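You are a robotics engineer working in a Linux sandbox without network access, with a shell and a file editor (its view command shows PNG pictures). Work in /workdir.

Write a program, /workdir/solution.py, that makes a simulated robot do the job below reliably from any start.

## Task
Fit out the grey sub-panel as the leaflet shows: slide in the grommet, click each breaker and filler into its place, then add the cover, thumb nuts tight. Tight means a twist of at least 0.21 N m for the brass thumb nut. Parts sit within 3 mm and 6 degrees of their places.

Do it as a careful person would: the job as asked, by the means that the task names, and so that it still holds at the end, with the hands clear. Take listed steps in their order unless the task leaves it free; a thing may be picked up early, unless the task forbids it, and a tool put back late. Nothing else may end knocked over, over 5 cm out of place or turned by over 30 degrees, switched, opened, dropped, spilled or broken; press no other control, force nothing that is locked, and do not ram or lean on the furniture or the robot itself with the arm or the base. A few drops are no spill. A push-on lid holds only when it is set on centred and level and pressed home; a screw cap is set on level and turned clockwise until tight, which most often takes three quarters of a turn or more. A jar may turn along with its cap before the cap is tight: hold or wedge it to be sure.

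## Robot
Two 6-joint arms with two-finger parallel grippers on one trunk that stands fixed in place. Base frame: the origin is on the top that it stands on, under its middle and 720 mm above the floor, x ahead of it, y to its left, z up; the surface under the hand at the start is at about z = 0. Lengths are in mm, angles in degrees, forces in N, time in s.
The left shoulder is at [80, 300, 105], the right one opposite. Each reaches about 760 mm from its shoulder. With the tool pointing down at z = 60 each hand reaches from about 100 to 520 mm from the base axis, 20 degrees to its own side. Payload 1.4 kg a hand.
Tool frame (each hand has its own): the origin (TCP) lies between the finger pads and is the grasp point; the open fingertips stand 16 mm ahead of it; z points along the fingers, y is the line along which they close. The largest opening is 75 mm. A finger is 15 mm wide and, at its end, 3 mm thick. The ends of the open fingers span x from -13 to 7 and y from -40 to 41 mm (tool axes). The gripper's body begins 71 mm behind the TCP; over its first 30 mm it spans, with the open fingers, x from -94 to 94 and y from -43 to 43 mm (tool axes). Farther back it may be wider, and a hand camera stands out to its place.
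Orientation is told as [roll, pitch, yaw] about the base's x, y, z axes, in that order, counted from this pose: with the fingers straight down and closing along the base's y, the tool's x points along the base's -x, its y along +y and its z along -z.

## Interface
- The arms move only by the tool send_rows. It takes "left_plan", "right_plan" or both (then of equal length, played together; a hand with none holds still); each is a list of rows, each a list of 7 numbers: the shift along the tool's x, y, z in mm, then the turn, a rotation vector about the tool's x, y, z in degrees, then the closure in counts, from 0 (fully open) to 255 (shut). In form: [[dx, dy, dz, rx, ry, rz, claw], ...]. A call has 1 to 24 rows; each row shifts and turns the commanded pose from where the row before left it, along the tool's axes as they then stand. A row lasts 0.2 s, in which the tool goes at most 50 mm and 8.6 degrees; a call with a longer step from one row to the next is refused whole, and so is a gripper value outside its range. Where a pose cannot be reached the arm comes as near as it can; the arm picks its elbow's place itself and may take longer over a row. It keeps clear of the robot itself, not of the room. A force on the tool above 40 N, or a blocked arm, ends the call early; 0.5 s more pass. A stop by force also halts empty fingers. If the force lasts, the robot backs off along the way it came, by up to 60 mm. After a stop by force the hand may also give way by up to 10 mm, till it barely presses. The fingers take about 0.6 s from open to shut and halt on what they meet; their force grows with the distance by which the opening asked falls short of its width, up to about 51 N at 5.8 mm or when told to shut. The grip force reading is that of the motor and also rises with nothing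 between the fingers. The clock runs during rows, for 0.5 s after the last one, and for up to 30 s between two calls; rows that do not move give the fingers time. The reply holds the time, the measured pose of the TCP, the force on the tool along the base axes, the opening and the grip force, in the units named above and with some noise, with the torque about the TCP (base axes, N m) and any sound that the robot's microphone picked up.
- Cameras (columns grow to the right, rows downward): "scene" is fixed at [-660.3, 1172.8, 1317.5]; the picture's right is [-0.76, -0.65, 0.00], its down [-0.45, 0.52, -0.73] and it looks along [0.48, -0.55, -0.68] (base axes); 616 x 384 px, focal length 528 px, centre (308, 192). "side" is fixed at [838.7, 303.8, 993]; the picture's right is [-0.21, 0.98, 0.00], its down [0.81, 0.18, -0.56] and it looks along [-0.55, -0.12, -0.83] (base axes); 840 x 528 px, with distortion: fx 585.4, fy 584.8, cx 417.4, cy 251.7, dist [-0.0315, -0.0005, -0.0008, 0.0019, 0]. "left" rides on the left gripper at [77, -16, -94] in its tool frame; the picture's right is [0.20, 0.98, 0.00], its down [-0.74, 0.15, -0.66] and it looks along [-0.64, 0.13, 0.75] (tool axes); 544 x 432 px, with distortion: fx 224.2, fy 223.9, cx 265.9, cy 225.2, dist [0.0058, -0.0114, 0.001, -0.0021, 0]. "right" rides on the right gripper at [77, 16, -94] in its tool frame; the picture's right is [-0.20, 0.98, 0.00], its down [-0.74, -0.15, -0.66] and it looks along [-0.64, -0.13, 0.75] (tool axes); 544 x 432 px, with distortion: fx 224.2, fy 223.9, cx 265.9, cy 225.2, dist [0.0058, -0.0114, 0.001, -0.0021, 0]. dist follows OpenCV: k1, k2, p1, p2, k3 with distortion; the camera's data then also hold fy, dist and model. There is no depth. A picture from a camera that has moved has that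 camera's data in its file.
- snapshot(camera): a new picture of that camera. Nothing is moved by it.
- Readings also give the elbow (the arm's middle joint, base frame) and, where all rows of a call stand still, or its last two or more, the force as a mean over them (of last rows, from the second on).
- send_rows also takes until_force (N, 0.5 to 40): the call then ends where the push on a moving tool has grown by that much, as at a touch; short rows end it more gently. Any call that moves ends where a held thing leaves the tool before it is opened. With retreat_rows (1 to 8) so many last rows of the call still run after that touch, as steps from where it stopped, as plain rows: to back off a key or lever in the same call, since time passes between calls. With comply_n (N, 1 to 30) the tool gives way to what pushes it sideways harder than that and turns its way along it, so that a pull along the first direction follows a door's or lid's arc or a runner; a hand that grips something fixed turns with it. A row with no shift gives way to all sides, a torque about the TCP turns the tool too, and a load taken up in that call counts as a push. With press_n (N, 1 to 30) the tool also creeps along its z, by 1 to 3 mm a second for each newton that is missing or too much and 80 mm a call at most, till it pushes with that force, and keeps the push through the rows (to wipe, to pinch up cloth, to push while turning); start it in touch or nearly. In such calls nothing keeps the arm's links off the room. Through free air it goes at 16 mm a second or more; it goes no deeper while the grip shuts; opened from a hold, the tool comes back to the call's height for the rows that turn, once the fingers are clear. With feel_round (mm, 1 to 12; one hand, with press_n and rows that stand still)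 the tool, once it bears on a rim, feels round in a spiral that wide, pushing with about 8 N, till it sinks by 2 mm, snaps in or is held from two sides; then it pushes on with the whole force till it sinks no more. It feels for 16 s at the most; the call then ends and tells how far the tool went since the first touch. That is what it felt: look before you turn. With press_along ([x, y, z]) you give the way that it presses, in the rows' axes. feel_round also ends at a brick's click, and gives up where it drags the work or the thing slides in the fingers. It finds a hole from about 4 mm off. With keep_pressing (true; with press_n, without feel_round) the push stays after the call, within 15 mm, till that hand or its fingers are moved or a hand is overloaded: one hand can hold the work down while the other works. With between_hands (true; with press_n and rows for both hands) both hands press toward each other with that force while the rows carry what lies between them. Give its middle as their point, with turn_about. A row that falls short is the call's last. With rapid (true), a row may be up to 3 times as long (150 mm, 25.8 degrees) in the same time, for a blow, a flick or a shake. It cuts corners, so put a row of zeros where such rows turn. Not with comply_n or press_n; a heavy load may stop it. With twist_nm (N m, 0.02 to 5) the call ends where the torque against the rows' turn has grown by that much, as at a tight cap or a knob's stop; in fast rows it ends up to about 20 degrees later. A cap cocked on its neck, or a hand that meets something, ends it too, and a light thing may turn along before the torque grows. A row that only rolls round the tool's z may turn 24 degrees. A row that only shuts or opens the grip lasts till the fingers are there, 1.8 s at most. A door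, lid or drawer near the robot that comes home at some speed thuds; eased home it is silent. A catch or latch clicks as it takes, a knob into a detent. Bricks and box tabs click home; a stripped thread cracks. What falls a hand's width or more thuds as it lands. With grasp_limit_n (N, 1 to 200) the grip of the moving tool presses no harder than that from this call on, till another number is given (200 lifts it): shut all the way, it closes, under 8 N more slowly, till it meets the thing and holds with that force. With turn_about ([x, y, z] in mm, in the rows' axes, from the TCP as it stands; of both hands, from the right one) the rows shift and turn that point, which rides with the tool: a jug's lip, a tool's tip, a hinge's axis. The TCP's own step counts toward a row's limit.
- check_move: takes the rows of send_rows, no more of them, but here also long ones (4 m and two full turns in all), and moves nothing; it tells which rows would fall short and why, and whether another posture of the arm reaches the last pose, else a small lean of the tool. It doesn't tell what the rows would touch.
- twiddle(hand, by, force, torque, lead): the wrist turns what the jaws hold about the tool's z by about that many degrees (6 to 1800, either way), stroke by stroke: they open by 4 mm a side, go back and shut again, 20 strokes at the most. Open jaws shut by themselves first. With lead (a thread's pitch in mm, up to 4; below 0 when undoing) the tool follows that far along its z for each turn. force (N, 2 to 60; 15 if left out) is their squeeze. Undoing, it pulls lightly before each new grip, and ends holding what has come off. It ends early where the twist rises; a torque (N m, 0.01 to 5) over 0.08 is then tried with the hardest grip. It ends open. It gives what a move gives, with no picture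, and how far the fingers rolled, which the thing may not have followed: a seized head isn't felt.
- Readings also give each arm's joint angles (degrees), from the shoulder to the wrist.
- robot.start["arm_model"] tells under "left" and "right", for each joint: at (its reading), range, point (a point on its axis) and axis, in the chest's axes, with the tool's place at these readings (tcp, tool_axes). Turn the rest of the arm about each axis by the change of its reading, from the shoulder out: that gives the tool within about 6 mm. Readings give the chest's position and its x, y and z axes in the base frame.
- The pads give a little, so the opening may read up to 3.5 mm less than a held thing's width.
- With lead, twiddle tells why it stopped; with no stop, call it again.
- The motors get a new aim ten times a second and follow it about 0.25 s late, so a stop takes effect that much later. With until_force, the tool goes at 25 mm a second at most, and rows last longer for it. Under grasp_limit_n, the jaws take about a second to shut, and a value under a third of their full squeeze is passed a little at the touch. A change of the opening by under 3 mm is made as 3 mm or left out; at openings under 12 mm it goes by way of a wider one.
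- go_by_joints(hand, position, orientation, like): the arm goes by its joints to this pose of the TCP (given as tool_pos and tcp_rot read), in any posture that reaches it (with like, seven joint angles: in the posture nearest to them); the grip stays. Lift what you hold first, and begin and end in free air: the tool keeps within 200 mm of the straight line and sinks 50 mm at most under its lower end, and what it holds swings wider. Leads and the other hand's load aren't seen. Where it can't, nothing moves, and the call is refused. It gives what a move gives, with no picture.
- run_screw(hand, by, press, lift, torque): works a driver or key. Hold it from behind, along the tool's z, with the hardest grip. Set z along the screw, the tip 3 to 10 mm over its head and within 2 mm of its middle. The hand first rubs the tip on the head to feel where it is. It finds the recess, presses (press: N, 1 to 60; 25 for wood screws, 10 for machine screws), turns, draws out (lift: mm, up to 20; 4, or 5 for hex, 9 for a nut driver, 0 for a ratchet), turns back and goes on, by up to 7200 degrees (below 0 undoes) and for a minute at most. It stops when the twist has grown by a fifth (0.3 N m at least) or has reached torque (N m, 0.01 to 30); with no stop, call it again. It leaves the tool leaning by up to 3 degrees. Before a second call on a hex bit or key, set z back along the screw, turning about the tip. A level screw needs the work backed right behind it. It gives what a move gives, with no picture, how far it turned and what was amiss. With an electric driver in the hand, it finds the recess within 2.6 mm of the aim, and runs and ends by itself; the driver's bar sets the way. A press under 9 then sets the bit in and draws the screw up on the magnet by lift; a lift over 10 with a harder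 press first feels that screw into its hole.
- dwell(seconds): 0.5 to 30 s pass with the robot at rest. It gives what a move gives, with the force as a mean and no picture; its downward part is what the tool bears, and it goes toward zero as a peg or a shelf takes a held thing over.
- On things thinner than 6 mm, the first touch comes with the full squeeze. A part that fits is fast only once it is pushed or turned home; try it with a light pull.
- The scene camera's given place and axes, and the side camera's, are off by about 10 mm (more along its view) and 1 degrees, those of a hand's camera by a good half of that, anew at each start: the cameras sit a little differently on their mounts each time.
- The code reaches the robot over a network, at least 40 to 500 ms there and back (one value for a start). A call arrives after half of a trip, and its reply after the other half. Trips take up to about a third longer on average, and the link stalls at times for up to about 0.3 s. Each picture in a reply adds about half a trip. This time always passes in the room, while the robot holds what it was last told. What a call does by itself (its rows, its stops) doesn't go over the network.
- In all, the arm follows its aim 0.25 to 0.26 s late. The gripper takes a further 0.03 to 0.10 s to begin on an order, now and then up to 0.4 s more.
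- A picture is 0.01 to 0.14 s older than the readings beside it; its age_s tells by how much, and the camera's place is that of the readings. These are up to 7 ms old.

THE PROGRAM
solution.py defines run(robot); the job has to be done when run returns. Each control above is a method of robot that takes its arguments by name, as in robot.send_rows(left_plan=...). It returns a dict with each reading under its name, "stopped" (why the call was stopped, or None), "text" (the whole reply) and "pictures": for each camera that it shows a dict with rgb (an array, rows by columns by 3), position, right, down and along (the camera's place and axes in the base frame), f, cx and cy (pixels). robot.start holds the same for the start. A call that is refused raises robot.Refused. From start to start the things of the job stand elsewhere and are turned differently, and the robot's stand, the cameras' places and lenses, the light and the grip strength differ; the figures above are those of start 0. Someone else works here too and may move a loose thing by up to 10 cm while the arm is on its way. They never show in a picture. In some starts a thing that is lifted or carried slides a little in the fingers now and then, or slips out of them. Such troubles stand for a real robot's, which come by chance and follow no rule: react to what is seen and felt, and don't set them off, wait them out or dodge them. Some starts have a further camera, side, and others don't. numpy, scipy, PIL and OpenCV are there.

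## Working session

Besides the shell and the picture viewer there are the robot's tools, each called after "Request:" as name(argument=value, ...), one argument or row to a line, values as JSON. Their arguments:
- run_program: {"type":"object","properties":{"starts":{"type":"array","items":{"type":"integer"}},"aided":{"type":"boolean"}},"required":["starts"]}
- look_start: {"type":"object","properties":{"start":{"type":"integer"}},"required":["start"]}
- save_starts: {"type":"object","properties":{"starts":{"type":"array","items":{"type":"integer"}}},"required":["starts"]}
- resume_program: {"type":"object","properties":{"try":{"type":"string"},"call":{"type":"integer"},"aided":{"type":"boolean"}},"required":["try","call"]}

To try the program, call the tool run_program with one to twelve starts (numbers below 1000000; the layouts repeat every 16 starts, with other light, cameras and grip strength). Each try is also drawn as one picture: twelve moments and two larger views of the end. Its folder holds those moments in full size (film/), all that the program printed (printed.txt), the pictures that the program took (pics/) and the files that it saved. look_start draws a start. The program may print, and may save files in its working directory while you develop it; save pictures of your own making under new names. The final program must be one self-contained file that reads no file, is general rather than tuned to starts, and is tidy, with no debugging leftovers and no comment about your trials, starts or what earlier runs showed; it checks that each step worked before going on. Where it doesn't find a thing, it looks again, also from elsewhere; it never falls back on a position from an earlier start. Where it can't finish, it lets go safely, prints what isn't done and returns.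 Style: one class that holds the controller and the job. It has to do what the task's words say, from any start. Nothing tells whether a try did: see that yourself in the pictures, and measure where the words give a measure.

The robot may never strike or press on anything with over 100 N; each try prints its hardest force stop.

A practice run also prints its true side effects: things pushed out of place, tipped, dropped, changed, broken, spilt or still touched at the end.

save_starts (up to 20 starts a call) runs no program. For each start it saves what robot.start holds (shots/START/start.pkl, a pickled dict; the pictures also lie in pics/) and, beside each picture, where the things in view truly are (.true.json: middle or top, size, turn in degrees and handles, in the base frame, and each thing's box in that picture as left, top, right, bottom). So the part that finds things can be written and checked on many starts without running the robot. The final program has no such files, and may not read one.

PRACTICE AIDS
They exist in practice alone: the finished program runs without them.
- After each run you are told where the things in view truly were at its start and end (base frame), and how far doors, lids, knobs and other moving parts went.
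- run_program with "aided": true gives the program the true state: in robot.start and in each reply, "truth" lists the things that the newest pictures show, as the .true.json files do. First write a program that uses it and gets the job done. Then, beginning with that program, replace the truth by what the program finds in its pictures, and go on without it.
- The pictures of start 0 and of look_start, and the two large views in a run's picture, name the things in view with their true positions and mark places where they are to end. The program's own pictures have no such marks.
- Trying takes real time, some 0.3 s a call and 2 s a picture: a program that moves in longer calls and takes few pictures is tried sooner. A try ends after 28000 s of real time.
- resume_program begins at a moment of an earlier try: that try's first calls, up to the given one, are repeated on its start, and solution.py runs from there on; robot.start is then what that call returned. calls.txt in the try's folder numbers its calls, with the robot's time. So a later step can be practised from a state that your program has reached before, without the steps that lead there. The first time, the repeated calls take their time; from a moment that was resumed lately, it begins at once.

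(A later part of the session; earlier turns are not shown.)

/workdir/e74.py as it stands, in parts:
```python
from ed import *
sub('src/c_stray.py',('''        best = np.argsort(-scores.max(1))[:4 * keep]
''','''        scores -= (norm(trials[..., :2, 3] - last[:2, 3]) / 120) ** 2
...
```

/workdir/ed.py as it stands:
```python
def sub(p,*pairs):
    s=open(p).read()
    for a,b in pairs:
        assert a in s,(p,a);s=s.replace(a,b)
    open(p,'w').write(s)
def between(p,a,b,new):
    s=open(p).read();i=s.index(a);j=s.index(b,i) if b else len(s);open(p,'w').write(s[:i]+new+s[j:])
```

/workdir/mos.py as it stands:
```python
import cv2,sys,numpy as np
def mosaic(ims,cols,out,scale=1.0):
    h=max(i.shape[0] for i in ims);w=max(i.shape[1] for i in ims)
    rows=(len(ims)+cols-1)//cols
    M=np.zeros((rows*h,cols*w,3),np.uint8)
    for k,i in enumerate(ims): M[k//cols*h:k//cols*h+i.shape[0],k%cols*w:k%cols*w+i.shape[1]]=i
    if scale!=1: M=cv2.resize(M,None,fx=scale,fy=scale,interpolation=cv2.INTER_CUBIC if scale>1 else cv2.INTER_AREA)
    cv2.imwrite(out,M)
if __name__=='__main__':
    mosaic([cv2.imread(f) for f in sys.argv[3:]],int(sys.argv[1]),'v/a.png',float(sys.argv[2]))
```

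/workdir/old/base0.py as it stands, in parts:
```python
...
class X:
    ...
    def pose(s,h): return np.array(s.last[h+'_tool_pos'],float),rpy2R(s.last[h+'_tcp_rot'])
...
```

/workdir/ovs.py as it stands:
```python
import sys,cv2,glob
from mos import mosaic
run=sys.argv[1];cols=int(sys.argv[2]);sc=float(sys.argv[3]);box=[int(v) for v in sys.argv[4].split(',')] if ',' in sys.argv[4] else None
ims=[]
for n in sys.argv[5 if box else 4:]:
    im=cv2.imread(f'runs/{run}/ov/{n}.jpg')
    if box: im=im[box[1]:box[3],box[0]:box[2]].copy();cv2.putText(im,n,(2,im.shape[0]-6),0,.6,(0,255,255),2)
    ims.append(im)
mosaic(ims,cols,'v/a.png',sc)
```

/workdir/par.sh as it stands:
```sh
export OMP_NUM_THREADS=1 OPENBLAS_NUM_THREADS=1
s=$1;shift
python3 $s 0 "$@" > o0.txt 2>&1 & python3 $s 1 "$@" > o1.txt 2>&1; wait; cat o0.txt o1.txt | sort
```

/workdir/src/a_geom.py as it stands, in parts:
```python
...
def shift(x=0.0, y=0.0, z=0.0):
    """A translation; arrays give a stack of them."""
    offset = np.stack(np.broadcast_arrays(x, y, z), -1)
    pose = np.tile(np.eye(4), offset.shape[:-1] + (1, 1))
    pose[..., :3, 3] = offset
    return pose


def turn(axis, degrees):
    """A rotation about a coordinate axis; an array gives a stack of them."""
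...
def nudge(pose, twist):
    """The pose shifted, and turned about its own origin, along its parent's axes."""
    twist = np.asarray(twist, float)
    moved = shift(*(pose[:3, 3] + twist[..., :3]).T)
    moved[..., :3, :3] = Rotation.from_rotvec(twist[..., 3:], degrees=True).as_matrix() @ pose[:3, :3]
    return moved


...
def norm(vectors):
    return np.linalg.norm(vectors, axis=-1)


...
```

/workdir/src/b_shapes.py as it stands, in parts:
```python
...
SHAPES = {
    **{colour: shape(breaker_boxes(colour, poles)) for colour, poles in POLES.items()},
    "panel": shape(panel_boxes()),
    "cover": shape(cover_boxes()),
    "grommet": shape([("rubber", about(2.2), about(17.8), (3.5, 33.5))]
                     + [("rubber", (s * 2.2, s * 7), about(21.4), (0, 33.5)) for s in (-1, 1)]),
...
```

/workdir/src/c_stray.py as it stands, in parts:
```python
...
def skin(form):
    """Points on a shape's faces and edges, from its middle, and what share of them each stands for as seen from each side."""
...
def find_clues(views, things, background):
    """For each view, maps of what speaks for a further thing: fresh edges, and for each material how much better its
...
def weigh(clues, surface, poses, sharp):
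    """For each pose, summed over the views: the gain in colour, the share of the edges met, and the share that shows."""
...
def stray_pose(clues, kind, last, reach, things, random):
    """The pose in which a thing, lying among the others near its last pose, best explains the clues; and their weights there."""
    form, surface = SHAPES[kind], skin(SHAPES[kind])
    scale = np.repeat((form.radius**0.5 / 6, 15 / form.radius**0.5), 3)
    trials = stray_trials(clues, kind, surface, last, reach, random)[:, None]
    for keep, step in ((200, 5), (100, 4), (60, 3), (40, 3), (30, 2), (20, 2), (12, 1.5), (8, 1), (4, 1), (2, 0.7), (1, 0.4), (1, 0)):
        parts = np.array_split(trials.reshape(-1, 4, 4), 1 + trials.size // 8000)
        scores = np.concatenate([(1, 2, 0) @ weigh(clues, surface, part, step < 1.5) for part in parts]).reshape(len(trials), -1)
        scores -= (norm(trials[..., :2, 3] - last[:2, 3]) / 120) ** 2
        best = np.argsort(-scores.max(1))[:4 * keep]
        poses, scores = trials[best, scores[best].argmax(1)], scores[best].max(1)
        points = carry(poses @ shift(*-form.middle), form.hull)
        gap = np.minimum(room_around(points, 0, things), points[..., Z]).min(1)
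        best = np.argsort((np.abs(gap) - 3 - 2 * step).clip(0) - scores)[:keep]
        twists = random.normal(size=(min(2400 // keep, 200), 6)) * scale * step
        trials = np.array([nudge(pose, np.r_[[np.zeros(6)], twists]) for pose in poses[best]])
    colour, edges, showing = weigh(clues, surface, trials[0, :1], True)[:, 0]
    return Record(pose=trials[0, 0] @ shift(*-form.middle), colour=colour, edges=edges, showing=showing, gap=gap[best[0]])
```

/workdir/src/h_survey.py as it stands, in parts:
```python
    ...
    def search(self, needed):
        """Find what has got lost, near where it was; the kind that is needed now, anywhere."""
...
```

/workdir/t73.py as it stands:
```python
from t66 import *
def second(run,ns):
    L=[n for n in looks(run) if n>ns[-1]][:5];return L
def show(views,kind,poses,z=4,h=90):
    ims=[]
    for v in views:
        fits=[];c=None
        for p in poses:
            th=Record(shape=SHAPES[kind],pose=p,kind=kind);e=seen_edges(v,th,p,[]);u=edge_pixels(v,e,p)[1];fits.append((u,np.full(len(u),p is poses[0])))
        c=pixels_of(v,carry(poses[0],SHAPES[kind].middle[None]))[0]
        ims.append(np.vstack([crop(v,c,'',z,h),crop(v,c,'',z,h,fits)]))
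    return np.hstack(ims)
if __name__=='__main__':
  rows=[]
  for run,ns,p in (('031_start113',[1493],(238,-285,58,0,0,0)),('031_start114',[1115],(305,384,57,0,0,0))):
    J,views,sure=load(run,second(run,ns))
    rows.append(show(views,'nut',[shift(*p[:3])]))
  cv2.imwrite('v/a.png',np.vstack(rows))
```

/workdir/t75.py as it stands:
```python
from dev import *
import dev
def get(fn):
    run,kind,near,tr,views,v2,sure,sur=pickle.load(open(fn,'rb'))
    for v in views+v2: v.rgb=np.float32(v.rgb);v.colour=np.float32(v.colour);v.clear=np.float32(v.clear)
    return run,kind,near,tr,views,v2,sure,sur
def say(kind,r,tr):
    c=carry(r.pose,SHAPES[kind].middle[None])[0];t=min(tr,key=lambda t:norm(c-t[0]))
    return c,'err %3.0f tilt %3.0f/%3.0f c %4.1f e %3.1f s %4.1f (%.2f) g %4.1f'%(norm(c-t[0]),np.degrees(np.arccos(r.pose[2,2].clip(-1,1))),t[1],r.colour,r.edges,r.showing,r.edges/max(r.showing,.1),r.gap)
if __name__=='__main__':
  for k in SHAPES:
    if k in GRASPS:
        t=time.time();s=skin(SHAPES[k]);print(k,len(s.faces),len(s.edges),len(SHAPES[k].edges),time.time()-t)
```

```bash
cd /workdir; export OMP_NUM_THREADS=1 OPENBLAS_NUM_THREADS=1; awk '/entered True/{c++} c==1' runs/031_start112/log.txt | cut -c1-210 | sed -n 2,42p; cat > t78.py <<'E'
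from t75 import *
from t73 import show
rng=np.random.default_rng(1)
rows=[]
for f in ('grommet_031_start112_78','grommet_031_start113_326'):
    run,kind,near,tr,views,v2,sure,sur=get('/tmp/sc/%s.pkl'%f)
    c2=list(find_clues(v2,sure,sur));r=stray_pose(c2,kind,shift(*tr[0][0]),50,sure,rng);print(say(kind,r,tr))
    rows.append(show(v2,kind,[r.pose],2.4,100))
cv2.imwrite('v/a.png',np.vstack(rows))
E
python3 t78.py
```

```text
  #103 check left hand would fall short: row 13, 15, 16 (row 13: the arm would meet the robot's body; short by 5.0 mm and 2.0 degrees; no clear posture reaches the
  #104 check left hand would fall short: row 14, 15, 16 (row 14: the arm would meet the robot's body; short by 27.0 mm and 7.0 degrees; no clear posture reaches th
  #102 look l pan4:0.80/0.6 gre15:0.78/0.4 cov6:0.87/0.2 lea35:1.00/1.6 gro69:0.30/2.9!
SHOVE grommet70 right at [125. 258.   5.  26.  85.  86.] -> [137. 301.   5.  26.  85.  86.] room 6.1
  #105 l 10  t240 F[1.1, -1.7, -2.0] M[0.04, 0.0, 0.03] w74.8 
  #106 r 3  t242 F[-0.3, 0.6, 0.2] M[0.0, 0.02, 0.0] w0.0 
  #107 r 24  t247 F[-3.9, -1.8, -2.1] M[0.01, -0.04, 0.03] w0.0 
  #108 r 19  t252 F[0.4, 0.7, 0.5] M[-0.01, 0.02, 0.01] w0.0 
  #109 look r pan4:0.72/2.1 blu5:0.82/0.6 cov6:0.65/0.5
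  #110 r 2  t253 F[-0.7, -2.7, -0.7] M[0.03, 0.01, 0.0] w0.0 
     miss [ 0.3 -1.3 -0.6 -0.2  0.   0.1]
  #111 r 5 {'until_force': 15} t255 F[0.9, -1.9, 0.1] M[0.01, -0.03, 0.02] w0.0 right hand out of reach, approached as far as the arm can: row 4 (row 4: the arm would meet the robot's body; short by 8.0 mm and 
     miss [ 1.  -7.9  8.2 -0.4  0.2  0.2]
  #112 r 3  t256 F[-0.5, -1.8, -0.7] M[-0.02, 0.02, 0.04] w0.0 right hand out of reach, approached as far as the arm can: row 1 (row 1: the arm would meet the robot's body; short by 6.0 mm and 0.0 degrees)
     miss [  1.  -10.   10.4  -0.4   0.2   0.2]
  #113 r 3  t257 F[0.2, -0.6, 1.0] M[0.01, -0.01, 0.02] w0.0 right hand out of reach, approached as far as the arm can: row 1 (row 1: the arm would meet the robot's body; short by 7.0 mm and 0.0 degrees)
     miss [ 1.  -9.9 10.4 -0.4  0.2  0.2]
  #114 r 9 {'until_force': 15} t260 F[-1.6, -3.7, 1.0] M[0.0, -0.01, 0.02] w0.0 
     miss [-1.9  5.2  8.5  1.5 -0.1  0.2]
  #115 r 7  t262 F[0.0, 0.6, 0.0] M[0.01, 0.04, -0.02] w0.0 
     miss [  0.1  -1.6 -12.7  -1.4   0.2  -0.3]
CK 115 advance 0 grommet missing ['grommet'] t262 cpu 45
  #116 r 3 {'until_force': 25} t265 F[0.1, 0.2, 0.5] M[0.06, -0.02, -0.01] w0.0 
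     miss [-0.5 -0.1 -1.7 -0.2  0.2  0. ]
  #117 r 3 {'until_force': 25} t266 F[-0.4, 1.1, -0.4] M[0.0, 0.0, -0.01] w0.0 
     miss [ 0.1 -0.7  0.1 -0.1 -0.  -0.1]
  #118 r 3 {'until_force': 25} t268 F[0.4, 0.4, -1.3] M[-0.02, -0.01, 0.02] w0.0 
     miss [ 0.9 -0.6  1.2 -0.   0.1  0.1]
  #119 r 4  t270 F[-1.0, -1.8, -1.4] M[0.0, -0.05, 0.02] w74.5 
  #121 check left hand would fall short: row 15, 16 (row 15: the arm would meet the robot's body; short by 8.0 mm and 0.0 degrees; no clear posture reaches the las
  #122 check left hand would fall short: row 15, 16 (row 15: the arm would meet the robot's body; short by 6.0 mm and 0.0 degrees; no clear posture reaches the las
  #123 check left hand would fall short: row 15, 16 (row 15: the arm would meet the robot's body; short by 7.0 mm and 0.0 degrees; no clear posture reaches the las
  #124 check every row is in reach
  #120 look r pan4:0.71/0.5 gro70:0.49/3.5 cov6:0.82/0.5 gre15:0.89/0.7
TAKE grommet70 left tilt 0 w 42 at [135. 304.   5.  26.  85.  88.] -> [141. 576.   8.  26.  85. -27.] last False cost 70
  #125 r 24  t277 F[1.2, -1.3, 0.7] M[0.04, 0.02, 0.04] w74.5 
  #126 r 16  t281 F[0.3, 0.0, 0.0] M[-0.01, 0.0, -0.03] w74.5 
  #127 l 3  t283 F[0.4, -0.7, 0.4] M[0.03, -0.01, -0.03] w64.6 
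  #128 l 9  t285 F[0.0, 0.1, -0.8] M[0.03, 0.01, 0.0] w64.6 
  #129 look l gro70:0.09/0.8! cov6:0.93/0.2 gro71:0.26/14.7! gro72:0.75/4.6! gro73:0.52/0.6!
ERR the grommet is not where it was 
(array([133.27, 272.2 ,   5.71]), 'err   6 tilt  91/ 90 c  9.5 e 2.7 s  6.2 (0.44) g -3.5')Traceback (most recent call last):
  File "/workdir/t78.py", line 8, in <module>
    rows.append(show(v2,kind,[r.pose],2.4,100))
                ~~~~^^^^^^^^^^^^^^^^^^^^^^^^^^
  File "/workdir/t73.py", line 11, in show
    ims.append(np.vstack([crop(v,c,'',z,h),crop(v,c,'',z,h,fits)]))
                          ~~~~^^^^^^^^^^^^
  File "/workdir/dev.py", line 57, in crop
    im=drawfit(v,fits,z,rows=432);im=cv2.copyMakeBorder(im,h,h,h,h,0);c=(np.array(c)*z).astype(int).clip(0,(544*z,432*z))+h;im=im[c[1]-h:c[1]+h,c[0]-h:c[0]+h].copy()
                                                                                                                               ~~^^^^^^^^^^^^^^^^^^^^^^^^^^^^^
TypeError: slice indices must be integers or None or have an __index__ method
```

View /workdir/v/a.png

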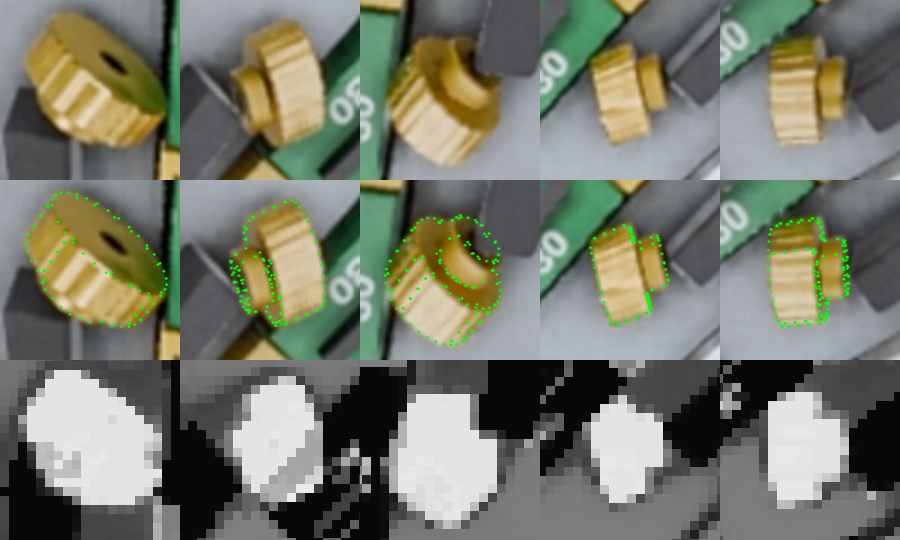

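```bash
cd /workdir; export OMP_NUM_THREADS=1 OPENBLAS_NUM_THREADS=1; sed -i 's/2.4,100/2,90/' t78.py; python3 t78.py; python3 ovs.py 031_start112 2 0.6 129 120; mv v/a.png v/b.png; python3 t78.py >/dev/null; sed -n 1,208p src/f_move.py | grep -n "def \|check_move" 
```

```text
(array([133.27, 272.2 ,   5.71]), 'err   6 tilt  91/ 90 c  9.5 e 2.7 s  6.2 (0.44) g -3.5')
(array([ 145.45, -545.95,    5.96]), 'err   8 tilt  87/ 90 c 10.4 e 3.4 s  6.2 (0.55) g -2.3')
4:    def obstacles(self, arm, skip=None):
11:    def clutter(self):
18:    def clearance(self, arm, joints, width, obstacles, load=None, floor=0):
35:    def slack(self, arm, joints):
40:    def allowed(self, arm, tool):
49:        text = self.robot.check_move(**{arm.name + "_plan": [[*map(float, row), 0] for row in rows]})["text"]
53:    def eased(self, arm, tools):
64:    def send(self, arm, rows, **options):
75:    def follow(self, arm, way, pace, **options):
87:    def route(self, arm, goal, width, blind):
95:        def clear(start, end):
124:    def berth(arm):
128:    def withdraw(self, arm, blind=False):
148:    def travel(self, arm, goal, width=None, blind=False):
160:    def glide(self, arm, tool, pace=0.3, **options):
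170:    def settle(self, arm, tool, tolerance, tries=4):
181:    def move_by(self, arm, steps, **options):
185:    def relax(self, arm):
191:    def set_fingers(self, arm, width):
195:    def park(self, arm):
203:    def engage(self, arm):
```

View /workdir/v/a.png

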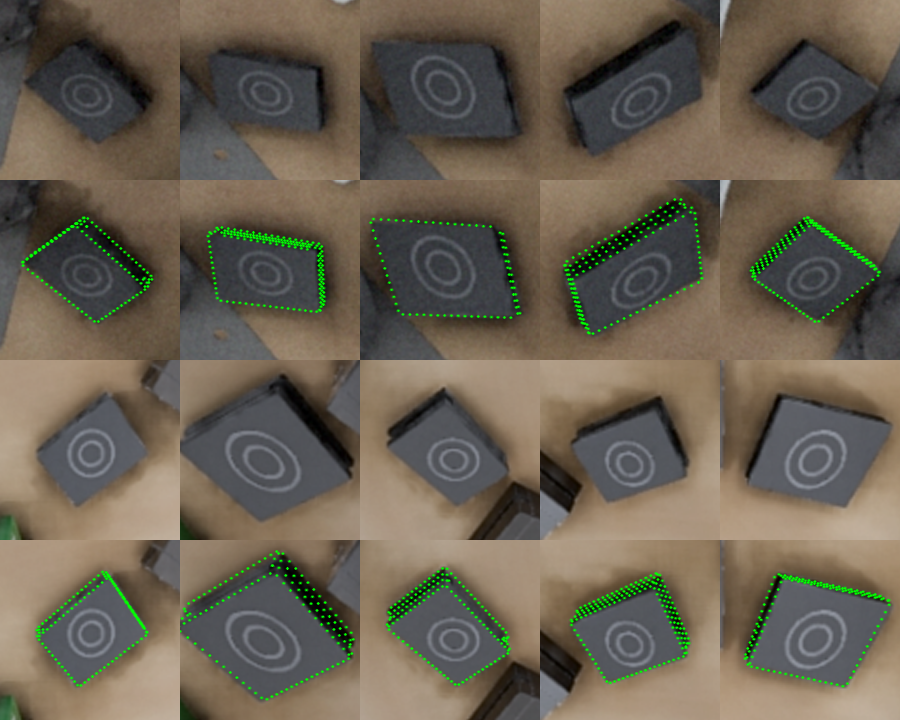

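```bash
cd /workdir; cat src/f_move.py
```

```text
    # Moving.

    def obstacles(self, arm, skip=None):
        """All that the arm has to avoid. The leaflet is taken to be everywhere until it is found."""
        others = [thing for thing in self.things if thing is not skip] + self.surroundings()[:3]
        if not any(thing.kind == "leaflet" and thing.sightings > 1 for thing in self.things):
            others.append(Record(shape=shape([("other", (0, 90), about(2000), (0, 320))]), pose=shift(500) @ turn(Y, 29)))
        return others + [self.body(other, 15) for other in self.arms if arm and other is not arm]

    def clutter(self):
        """Where something unknown may lie: low on the table and, while a thing is lost, on the panel."""
        boxes = [("other", about(2000), about(2000), (-100, 55))]
        if self.losses:
            boxes.append(("other", about(108), about(125), (0, 110), self.panel.pose))
        return [Record(shape=shape([box]), pose=np.eye(4)) for box in boxes]

    def clearance(self, arm, joints, width, obstacles, load=None, floor=0):
        """How far the arm keeps from everything, itself and its own axis too, at each of these readings.

        The load is points in the tool's frame."""
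        links, spheres = self.links(arm, joints), arm.spheres
        points = np.concatenate([carry(links[:, link], spheres[spheres[:, 0] == link, 1:4]) for link in (1, 2, 3, 6)], 1)
        points += (spheres[:, 5] * np.reshape(width, (-1, 1)) / 2)[..., None] * links[:, 6, None, :3, Y]
        beside_upper_arm = carry(inverse(links[:, 1]), points[:, spheres[:, 0] == 6])
        beside_upper_arm[..., Z] -= np.clip(beside_upper_arm[..., Z], 0, 264)
        own = (norm(beside_upper_arm) - 42 - spheres[spheres[:, 0] == 6, 4]).min(1)
        own = np.minimum(own, (inverse(links[:, 0]) @ links[:, 4])[:, X, 3] - 30)
        radii = spheres[:, 4]
        if load is not None:
            points = np.concatenate([points, carry(links[:, 6], load)], 1)
            radii = np.pad(radii, (0, load.shape[-2]))
        return np.minimum(own, np.minimum(points[..., Z] - radii - floor, room_around(points, radii, obstacles)).min(1))

    def slack(self, arm, joints):
        """How many degrees the nearest joint is from its limit, as read or truly; -1 out of reach."""
        margins = np.minimum(joints - JOINT_LOW + np.minimum(arm.errors[:6], 0), JOINT_HIGH - joints - np.maximum(arm.errors[:6], 0))
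        return np.nan_to_num(margins.min(-1), nan=-1)

    def allowed(self, arm, tool):
        """Whether the robot lets the tool go to a pose, back from it and up; it keeps a margin of its own from its body."""
        stations = self.eased(arm, np.array([tool @ shift(z=-BACK_OFF), tool, shift(z=LIFT) @ tool]))[0]
        if self.clearance(arm, stations, OPEN_WIDTH, [FIXTURES], floor=-np.inf).min() > 38:
            return True
        above = self.eased(arm, shift(50, 0, 80) @ tool @ shift(z=-BACK_OFF))[0]
        above = np.where(np.isnan(above), stations[0], above)
        tools = chain(arm.side, np.r_[np.linspace(arm.joints, above, 14), stations])[:, 6]
        rows = twist_between(np.eye(4), inverse(tools[:-1]) @ tools[1:])
        text = self.robot.check_move(**{arm.name + "_plan": [[*map(float, row), 0] for row in rows]})["text"]
        short = max(map(int, re.findall(r"\d+", text.split("(")[0])), default=0)
        return "no clear posture" not in text and (short <= len(rows) - len(stations) or "robot's body" not in text)

    def eased(self, arm, tools):
        """Readings for these tool poses, leant outward as little as brings them within reach, and that lean."""
        outward = tools[..., :2, 3] - (60, arm.side * SHOULDER_Y)
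        bearing = shift(*np.moveaxis(tools[..., :3, 3], -1, 0)) @ turn(Z, np.degrees(np.arctan2(outward[..., Y], outward[..., X])))
        joints, leans = np.full(tools.shape[:-2] + (6,), np.nan), np.zeros(tools.shape[:-2])
        for lean in (24, 16, 10, 6, 3, 0):
            trial = self.joints_for(arm, bearing @ turn(Y, -lean) @ inverse(bearing) @ tools)
            good = self.slack(arm, trial) > 0.5
            joints[good], leans[good] = trial[good], lean
        return joints, leans

    def send(self, arm, rows, **options):
        """Send rows of shift and turn, with the arm's present claw; the last reply."""
        for first in range(0, len(rows), 24):
            plan = [[*map(float, row), arm.claw] for row in rows[first:first + 24]]
            reply = self.robot.send_rows(**{arm.name + "_plan": plan}, **options)
            self.read(reply)
            self.check_load(arm)
            if reply["stopped"]:
                break
        return reply

    def follow(self, arm, way, pace, **options):
        """Go through these readings, from the present ones, at a share of the top speed."""
        tools = [chain(arm.side, arm.joints)[6:]]
        for start, end in zip([arm.joints] + way, way):
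            coarse = chain(arm.side, np.linspace(start, end, 9))[:, 6]
            steps = twist_between(coarse[:-1], coarse[1:])
            count = int(8 * max(norm(steps[:, :3]).max() / 46, norm(steps[:, 3:]).max() / 8) / pace) + 1
            tools.append(chain(arm.side, np.linspace(start, end, count + 1)[1:])[:, 6])
        tools = np.concatenate(tools)
        rows = twist_between(np.eye(4), inverse(tools[:-1]) @ tools[1:])
        return self.send(arm, np.r_[rows, np.zeros((1, 6))], **options)

    def route(self, arm, goal, width, blind):
        """Readings by way of which the arm gets clear to the goal; blind, it keeps above whatever may lie about.

        Random moves, mostly upward, branch out from both ends till two of them can be joined."""
        obstacles, ends = self.obstacles(arm) + self.clutter() * blind, np.array([arm.joints, goal])
        load = carry(arm.load.grip, arm.load.shape.hull) if arm.load else None
        rooms, tools = self.clearance(arm, ends, width, obstacles, load), chain(arm.side, ends)[:, 6]

        def clear(start, end):
            path = np.linspace(start, end, int(np.abs(end - start).max() / 2.5) + 3)
            away = chain(arm.side, path)[:, 6, None] - tools
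            away = norm(away[..., :3, 3]) + 30 * norm(away[..., :3, X])
            wanted = (rooms - 1.5 + 0.15 * away).min(1).clip(None, self.berth(arm))
            return all((self.clearance(arm, path[part], width, obstacles, load) > wanted[part]).all()
                       for part in (slice(2, None, 5), slice(None)))

        if clear(*ends):
            return [goal]
        trees = [[[end]] for end in ends]
        for trial in range(500):
            grown, other = trees[trial % 2], trees[1 - trial % 2]
            branch = grown[self.random.integers(len(grown))]
            detour = self.random.normal(size=6) * (0.4, 0.7, 0.7, 0.6, 0.5, 0.5) - (0, 0.7, 0.4, 0, 0, 0)
            via = branch[-1] + self.random.uniform(0, 0.15) * (other[0][0] - branch[-1])
            via = (via + self.random.uniform(3, min(6 + trial / 2, 35)) * detour).clip(JOINT_LOW + 5, JOINT_HIGH - 5)
            if clear(branch[-1], via):
                grown.append(branch + [via])
                for rest in (other[0], other[-1])[:len(other)]:
                    if clear(via, rest[-1]):
                        way = (grown[-1] + rest[::-1])[::1 - trial % 2 * 2]
                        for i in range(len(way) - 2, 0, -1):
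                            if clear(way[i - 1], way[i + 1]):
                                del way[i]
                        return way[1:]
        raise RuntimeError(f"no clear way for the {arm.name} arm")

    @staticmethod
    def berth(arm):
        """The distance to keep from things on the way."""
        return 16 if arm.panel_looks > 3 else 35

    def withdraw(self, arm, blind=False):
        """Get a hand out of a tight spot, by short steps, till its load is clear or its empty fingers could open and shut."""
        load = carry(arm.load.grip, arm.load.shape.hull) if arm.load else None
        obstacles, widths = self.obstacles(arm), [arm.width] if arm.load else [0, 25, 50, OPEN_WIDTH]
        for step in range(6):
            here, tool = np.tile(arm.joints, (len(widths), 1)), self.tool(arm)
            if self.clearance(arm, here, widths, obstacles + self.clutter() * blind, load).min() > 6:
                return
            ways = np.array([(0, 0, 1), -tool[:3, Z]])
            ways = np.r_[ways, ways.mean(0) + 0.4 * self.random.normal(size=(30, 3))]
            ends = shift(*25 * ways.T / norm(ways)) @ tool
            joints = self.eased(arm, ends)[0]
            good = np.flatnonzero(np.isfinite(joints).all(1))
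            if len(good):
                path = np.linspace(arm.joints, joints[good], 5)[1:].reshape(-1, 6)
                rooms = self.clearance(arm, path, arm.width, obstacles, load).reshape(4, -1).min(0)
                feet = self.clearance(arm, joints[good], OPEN_WIDTH, [FIXTURES], floor=-np.inf)
                merits = rooms.clip(None, 4) + feet.clip(None, 25) / 6 + 2 * ways[good, Z] / norm(ways[good]) + (good < 2)
                self.glide(arm, ends[good[(merits + step / 2 * self.random.random(len(good))).argmax()]], until_force=25)

    def travel(self, arm, goal, width=None, blind=False):
        """Go through free air to these readings, with empty fingers set to a width."""
        self.withdraw(arm)
        if width is not None and width < arm.width - 5:
            self.set_fingers(arm, width)
        arm.claw = arm.claw if width is None else claw_for(width)
        for pace in (0.9, 0.5, 0.3):
            reply = self.follow(arm, self.route(arm, goal, max(arm.width, width or 0), blind), pace)
            if not reply["stopped"] and np.abs(arm.joints - goal).max() < 8:
                return
        raise RuntimeError(f"the {arm.name} arm is held up")

    def glide(self, arm, tool, pace=0.3, **options):
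        """Go straight to a true pose of the tool, leaning only where it is out of reach."""
        start = self.tool(arm)
        twist = twist_between(start, tool)
        shares = np.linspace(0, 1, int(norm(twist[:3]) / 20) + 2)[1:]
        way = self.eased(arm, nudge(start, np.outer(shares, twist)))[0]
        if np.isnan(way).any():
            raise RuntimeError(f"the {arm.name} arm cannot reach")
        return self.follow(arm, list(way), pace, **options)

    def settle(self, arm, tool, tolerance, tries=4):
        """Correct what the soft joints leave of a short move, by less after an overshoot; how far off the tool stays."""
        miss = np.zeros(6)
        for tries_left in range(tries, -1, -1):
            before, miss = miss, twist_between(self.tool(arm), tool)
            if norm(miss[:3]) + 0.5 * norm(miss[3:]) < tolerance or not tries_left:
                return norm(miss[:3])
            step = miss * (0.6 if miss @ before < 0 else 1)
            if self.glide(arm, nudge(self.tool(arm), step))["stopped"] or norm(arm.force) > 18:
                raise RuntimeError(f"the {arm.name} hand has met something")

    def move_by(self, arm, steps, **options):
        """Send rows that shift and turn the tool along the base's axes."""
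        return self.send(arm, steps @ np.kron(np.eye(2), self.tool(arm)[:3, :3]), **options)

    def relax(self, arm):
        """Give way to what pushes and turns the tool, till it barely presses."""
        for _ in range(4):
            if norm(arm.force) > 3.5 or norm(arm.moment) > 0.2:
                self.move_by(arm, np.array([[*np.clip(1.5 * arm.force, -15, 15), *np.clip(4 * arm.moment, -2, 2)], np.zeros(6)]))

    def set_fingers(self, arm, width):
        arm.claw = claw_for(width)
        self.send(arm, np.zeros((3, 6)))

    def park(self, arm):
        """Fold the arm away to its own side."""
        postures = np.array([(arm.side * swing, -20, 18, -12, 0, 0) for swing in (95, 75, 55, 35, 15, 0, -20)], float)
        room = self.clearance(arm, postures, OPEN_WIDTH, self.obstacles(arm))
        posture = postures[room.clip(None, 24).round().argmax()]
        if np.abs(posture - arm.joints).max() > 4:
            self.travel(arm, posture, OPEN_WIDTH, blind=True)

    def engage(self, arm):
        """Make room for the arm that is to work."""
        for other in self.arms:
            if other is not arm and self.working is not arm:
                self.park(other)
        self.working = arm
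```

```bash
cd /workdir; export OMP_NUM_THREADS=1 OPENBLAS_NUM_THREADS=1; cat > e75.py <<'E'
from ed import *
sub('src/c_stray.py',('''        trials = np.array([nudge(pose, np.r_[[np.zeros(6)], twists]) for pose in poses[best]])
''','''        flips = random.choice(np.array([np.eye(4), turn(X, 180), turn(Y, 180)]), len(twists), p=(0.7, 0.15, 0.15))
        trials = np.array([np.r_[[pose], nudge(pose, twists) @ flips] for pose in poses[best]])
'''))
E
python3 e75.py; cat > t76.py <<'E'
from t75 import *
fs=sorted(f for k in sys.argv[2:] for f in glob.glob('/tmp/sc/%s*'%k))[int(sys.argv[1])::2]
rng=np.random.default_rng(1)
def flip(c,kind,r):
    m=SHAPES[kind].middle;S=skin(SHAPES[kind]);p=r.pose@shift(*m)
    P=[np.concatenate([nudge(p@f,rng.normal(size=(150,6))*(.4,.4,.4,1,1,1)) for f in fs]) for fs in ([np.eye(4),turn(Z,180)],[turn(X,180),turn(Y,180)])]
    return 'up %s flip %.2f'%(r.pose[:3,2].round(1),np.diff([((1,2,0)@weigh(c,S,x,True)).max() for x in P])[0])
for fn in fs:
    run,kind,near,tr,views,v2,sure,sur=get(fn);t=time.time()
    c1=list(find_clues(views,sure,sur));r=stray_pose(c1,kind,shift(*near),300,sure,rng);c,s=say(kind,r,tr);out=[fn[8:-4].replace('_start','-').ljust(22),s[:20]]
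    if v2:
        c1+=list(find_clues(v2,sure,sur));r=stray_pose(c1,kind,r.pose,SHAPES[kind].radius+30,sure,rng)
    print(*out,'|',say(kind,r,tr)[1],flip(c1,kind,r) if kind=='grommet' else '',flush=True);c1=None
E
bash par.sh t76.py grommet
```

```text
grommet_026-0_125      err 175 tilt 103/ 61 | err 175 tilt 103/ 61 c  0.1 e 2.4 s  8.8 (0.27) g -0.0 up [-1.  -0.  -0.2] flip -0.47
grommet_026-0_196      err 174 tilt 103/ 61 | err 174 tilt 103/ 61 c  0.1 e 2.5 s  9.5 (0.26) g -3.3 up [-1.  -0.  -0.2] flip -1.01
grommet_026-0_80       err   5 tilt 122/ 61 | err   5 tilt 122/ 61 c  0.9 e 3.7 s  9.6 (0.39) g -1.0 up [-0.8  0.  -0.5] flip -0.70
grommet_029-0_158      err   5 tilt  84/ 84 | err   5 tilt  82/ 84 c  0.8 e 4.1 s  9.2 (0.44) g -0.1 up [0.9 0.3 0.1] flip -1.09
grommet_029-0_72       err   5 tilt  80/ 84 | err   5 tilt  81/ 84 c  1.0 e 3.6 s  8.9 (0.41) g  0.3 up [0.9 0.4 0.2] flip -0.78
grommet_029-1_123      err   6 tilt  71/ 87 | err   3 tilt  91/ 87 c  0.8 e 4.4 s 11.1 (0.40) g  1.3 up [-1. -0. -0.] flip -1.12
grommet_029-1_204      err   4 tilt  83/ 87 | err   4 tilt  95/ 87 c  0.3 e 4.2 s 12.1 (0.35) g  1.0 up [ 1.  -0.  -0.1] flip -1.17
grommet_029-1_264      err 197 tilt  43/ 87 | err 199 tilt  71/ 87 c  0.0 e 0.0 s  0.0 (0.00) g -3.2 up [-0.5 -0.8  0.3] flip 0.00
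grommet_029-3_159      err   4 tilt 110/ 67 | err   4 tilt 110/ 67 c  1.3 e 2.6 s  6.7 (0.38) g -1.6 up [-0.4 -0.8 -0.3] flip -0.74
grommet_029-3_245      err   6 tilt 148/ 67 | err   6 tilt 160/ 67 c  1.0 e 2.1 s  7.1 (0.30) g -2.8 up [-0.3  0.2 -0.9] flip -2.71
grommet_029-3_77       err   4 tilt  64/ 67 | err   4 tilt  63/ 67 c  1.3 e 3.2 s  9.1 (0.35) g -1.3 up [0.3 0.8 0.5] flip -0.60
grommet_029-5_125      err   2 tilt 107/110 | err   2 tilt 107/110 c  2.2 e 7.9 s 15.3 (0.52) g  0.8 up [ 1.   0.  -0.3] flip -4.01
grommet_031-112_234    err   8 tilt  89/ 90 | err   8 tilt  89/ 90 c 24.5 e 6.2 s 14.7 (0.42) g -1.4 up [0.4 0.9 0. ] flip -1.79
grommet_031-112_358    err   8 tilt  95/ 90 | err   8 tilt  92/ 90 c 19.0 e 4.6 s 11.2 (0.41) g -1.0 up [ 0.4  0.9 -0. ] flip -1.81
grommet_031-112_78     err   7 tilt  89/ 90 | err   7 tilt  92/ 90 c 22.5 e 6.5 s 14.4 (0.45) g -1.2 up [ 0.5  0.9 -0. ] flip -1.92
grommet_031-113_124    err   3 tilt  92/ 90 | err   4 tilt 100/ 90 c  0.2 e 2.9 s  8.2 (0.35) g -0.5 up [ 0.   1.  -0.2] flip -1.61
grommet_031-113_206    err   9 tilt 103/ 90 | err   7 tilt 118/ 90 c -0.0 e 4.5 s 14.6 (0.31) g -1.5 up [-0.   0.9 -0.5] flip -1.54
grommet_031-113_326    err   8 tilt  91/ 90 | err   8 tilt  90/ 90 c 26.2 e 8.2 s 14.4 (0.57) g -0.6 up [0.9 0.4 0. ] flip -1.10
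grommet_031-114_90     err   5 tilt  90/ 89 | err   5 tilt  90/ 89 c  2.0 e 6.7 s 15.8 (0.42) g -1.6 up [ 0.4 -0.9 -0. ] flip -2.79
grommet_031-115_81     err   7 tilt  99/ 90 | err   7 tilt 101/ 90 c  1.9 e 6.5 s 15.2 (0.43) g  2.2 up [ 1.   0.1 -0.2] flip -5.04
grommet_031-117_124    err   6 tilt 149/ 26 | err   6 tilt 149/ 26 c  0.5 e 1.7 s  7.4 (0.23) g -1.3 up [ 0.2  0.5 -0.9] flip -1.49
grommet_031-117_203    err  11 tilt  99/ 26 | err  17 tilt 106/ 26 c  0.6 e 3.2 s 13.1 (0.25) g -4.7 up [ 1.  -0.  -0.3] flip -1.94
grommet_031-117_286    err 159 tilt  83/ 26 | err 167 tilt  84/ 26 c  0.2 e 1.1 s  9.7 (0.11) g -3.7 up [ 0.3 -0.9  0.1] flip -0.49
grommet_031-118_86     err   8 tilt  96/ 90 | err   9 tilt  88/ 90 c 22.1 e 5.6 s 12.7 (0.44) g -2.0 up [-0.2  1.   0. ] flip -1.30
```

```bash
cd /workdir; grep -h -o "PLACED [a-z]* ('[0-9.]*', array(\[.*\])" runs/02[5-9]*/log.txt runs/03*/log.txt | python3 -c "
import sys,re,numpy as np
np.set_printoptions(precision=1,suppress=True)
D={}
for l in sys.stdin:
    k=l.split()[1];k='brk' if k in('red','green','blue','yellow','white') else k
    D.setdefault(k,[]).append([float(re.search(r\"'([0-9.]*)'\",l)[1])]+eval(l[l.index('['):l.index(']')+1]))
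for k,v in D.items():
    v=np.array(v);print(k,len(v),'share',np.percentile(v[:,0],[0,5,50]).round(2).tolist(),'z',np.percentile(v[:,3],[0,5,50,95,100]),'xy',np.percentile(np.hypot(v[:,1],v[:,2]),[50,95,100]),'rot',np.percentile(np.linalg.norm(v[:,4:],axis=1),[50,95,100]))
"
```

```text
grommet 31 share [0.58, 0.6, 0.73] z [-1.9 -1.6 -0.4  0.6  0.9] xy [0.8 1.4 2.1] rot [0.9 1.9 2.2]
brk 280 share [0.59, 0.73, 0.86] z [-1.8 -1.1  0.   1.   1.8] xy [0.7 1.5 1.9] rot [1.1 2.5 3.7]
cover 23 share [0.82, 0.83, 0.89] z [0.2 0.4 0.7 1.  1.3] xy [1. 2. 2.] rot [0.2 0.5 0.6]
nut 42 share [0.55, 0.61, 0.72] z [-0.9 -0.8  0.6  2.5  2.6] xy [0.9 1.6 1.6] rot [1.5 2.3 2.9]
```

```bash
cd /workdir; grep -A22 "zero-size" runs/031_start116/log.txt | grep -A1 "File" | tail -8 | cut -c1-200; for r in 113 114 116 122 118 124; do echo "== $r"; grep "ERR\|SHOVE" runs/031_start$r/log.txt | sed 's/ at .*//' | cut -c1-60 | uniq -c | awk '{$1=$1};1' | tr '\n' ';'; echo; done
```

```text
  File "solution.py", line 1659, in seek
    arm, posture, view = self.look_from_best(lambda arm, postures: self.in_sight(arm, postures, spots, SIGHT, 0.55) @ weights)
--
  File "solution.py", line 1641, in look_from_best
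    choices.append((merits.max(), arm, postures[merits.argmax()]))
--
    return umr_maximum(a, axis, None, out, keepdims, initial, where)
== 113
1 ERR the grommet has slipped out of the fingers;1 ERR no grommet is found;1 ERR the fingers have met something;1 SHOVE grommet75 right;1 ERR the grommet is not where it was;1 SHOVE grommet75 right;1 ERR the grommet is not where it was;1 SHOVE grommet75 right;1 ERR the grommet is not where it was;2 SHOVE grommet75 right;2 ERR the grommet is not where it was;1 ERR the green has slipped out of the fingers;1 ERR the fingers do not get to the yellow;1 ERR the yellow has slipped out of the fingers;1 ERR the white has slipped out of the fingers;1 ERR the cover has slipped out of the fingers;2 ERR no cover is found;1 ERR the nut has slipped out of the fingers;11 ERR no nut is found;1 SHOVE nut721 right;1 ERR the nut is not where it was;4 ERR no nut is found;
== 114
1 ERR the grommet has slipped out of the fingers;1 ERR the red is not where it was;1 ERR the cover has slipped out of the fingers;1 ERR no cover is found;1 ERR the nut has slipped out of the fingers;14 ERR no nut is found;
== 116
1 ERR the yellow has slipped out of the fingers;1 ERR the left arm is held up;1 ERR the fingers do not hold the blue as they should;1 ERR the blue has slipped out of the fingers;1 ERR the cover has slipped out of the fingers;7 ERR no cover is found;1 ERR the nut has slipped out of the fingers;6 ERR no nut is found;1 ERR no way is found to bring a nut to its place;2 ERR no nut is found;1 ERR zero-size array to reduction operation maximum which has;3 ERR no nut is found;1 ERR no way is found to bring a nut to its place;
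== 122
1 ERR the green has slipped out of the fingers;1 ERR the blue has slipped out of the fingers;1 ERR the white has slipped out of the fingers;1 ERR the yellow has slipped out of the fingers;1 ERR the blue has slipped out of the fingers;1 ERR the cover has slipped out of the fingers;6 ERR no cover is found;1 ERR the nut has slipped out of the fingers;16 ERR no nut is found;
== 118
1 ERR the grommet has slipped out of the fingers;1 ERR the green is not where it was;1 ERR the white has slipped out of the fingers;1 SHOVE blue25 right;1 SHOVE blue178 right;1 SHOVE blue179 right;1 ERR the blue has slipped out of the fingers;1 ERR the cover has slipped out of the fingers;1 ERR no cover is found;1 ERR no way is found to bring a cover to its place;13 ERR no cover is found;
== 124
1 ERR the yellow has slipped out of the fingers;1 ERR the white has slipped out of the fingers;1 SHOVE yellow20 left;1 ERR the yellow has slipped out of the fingers;1 ERR the red has slipped out of the fingers;1 ERR the cover has slipped out of the fingers;15 ERR no cover is found;
```

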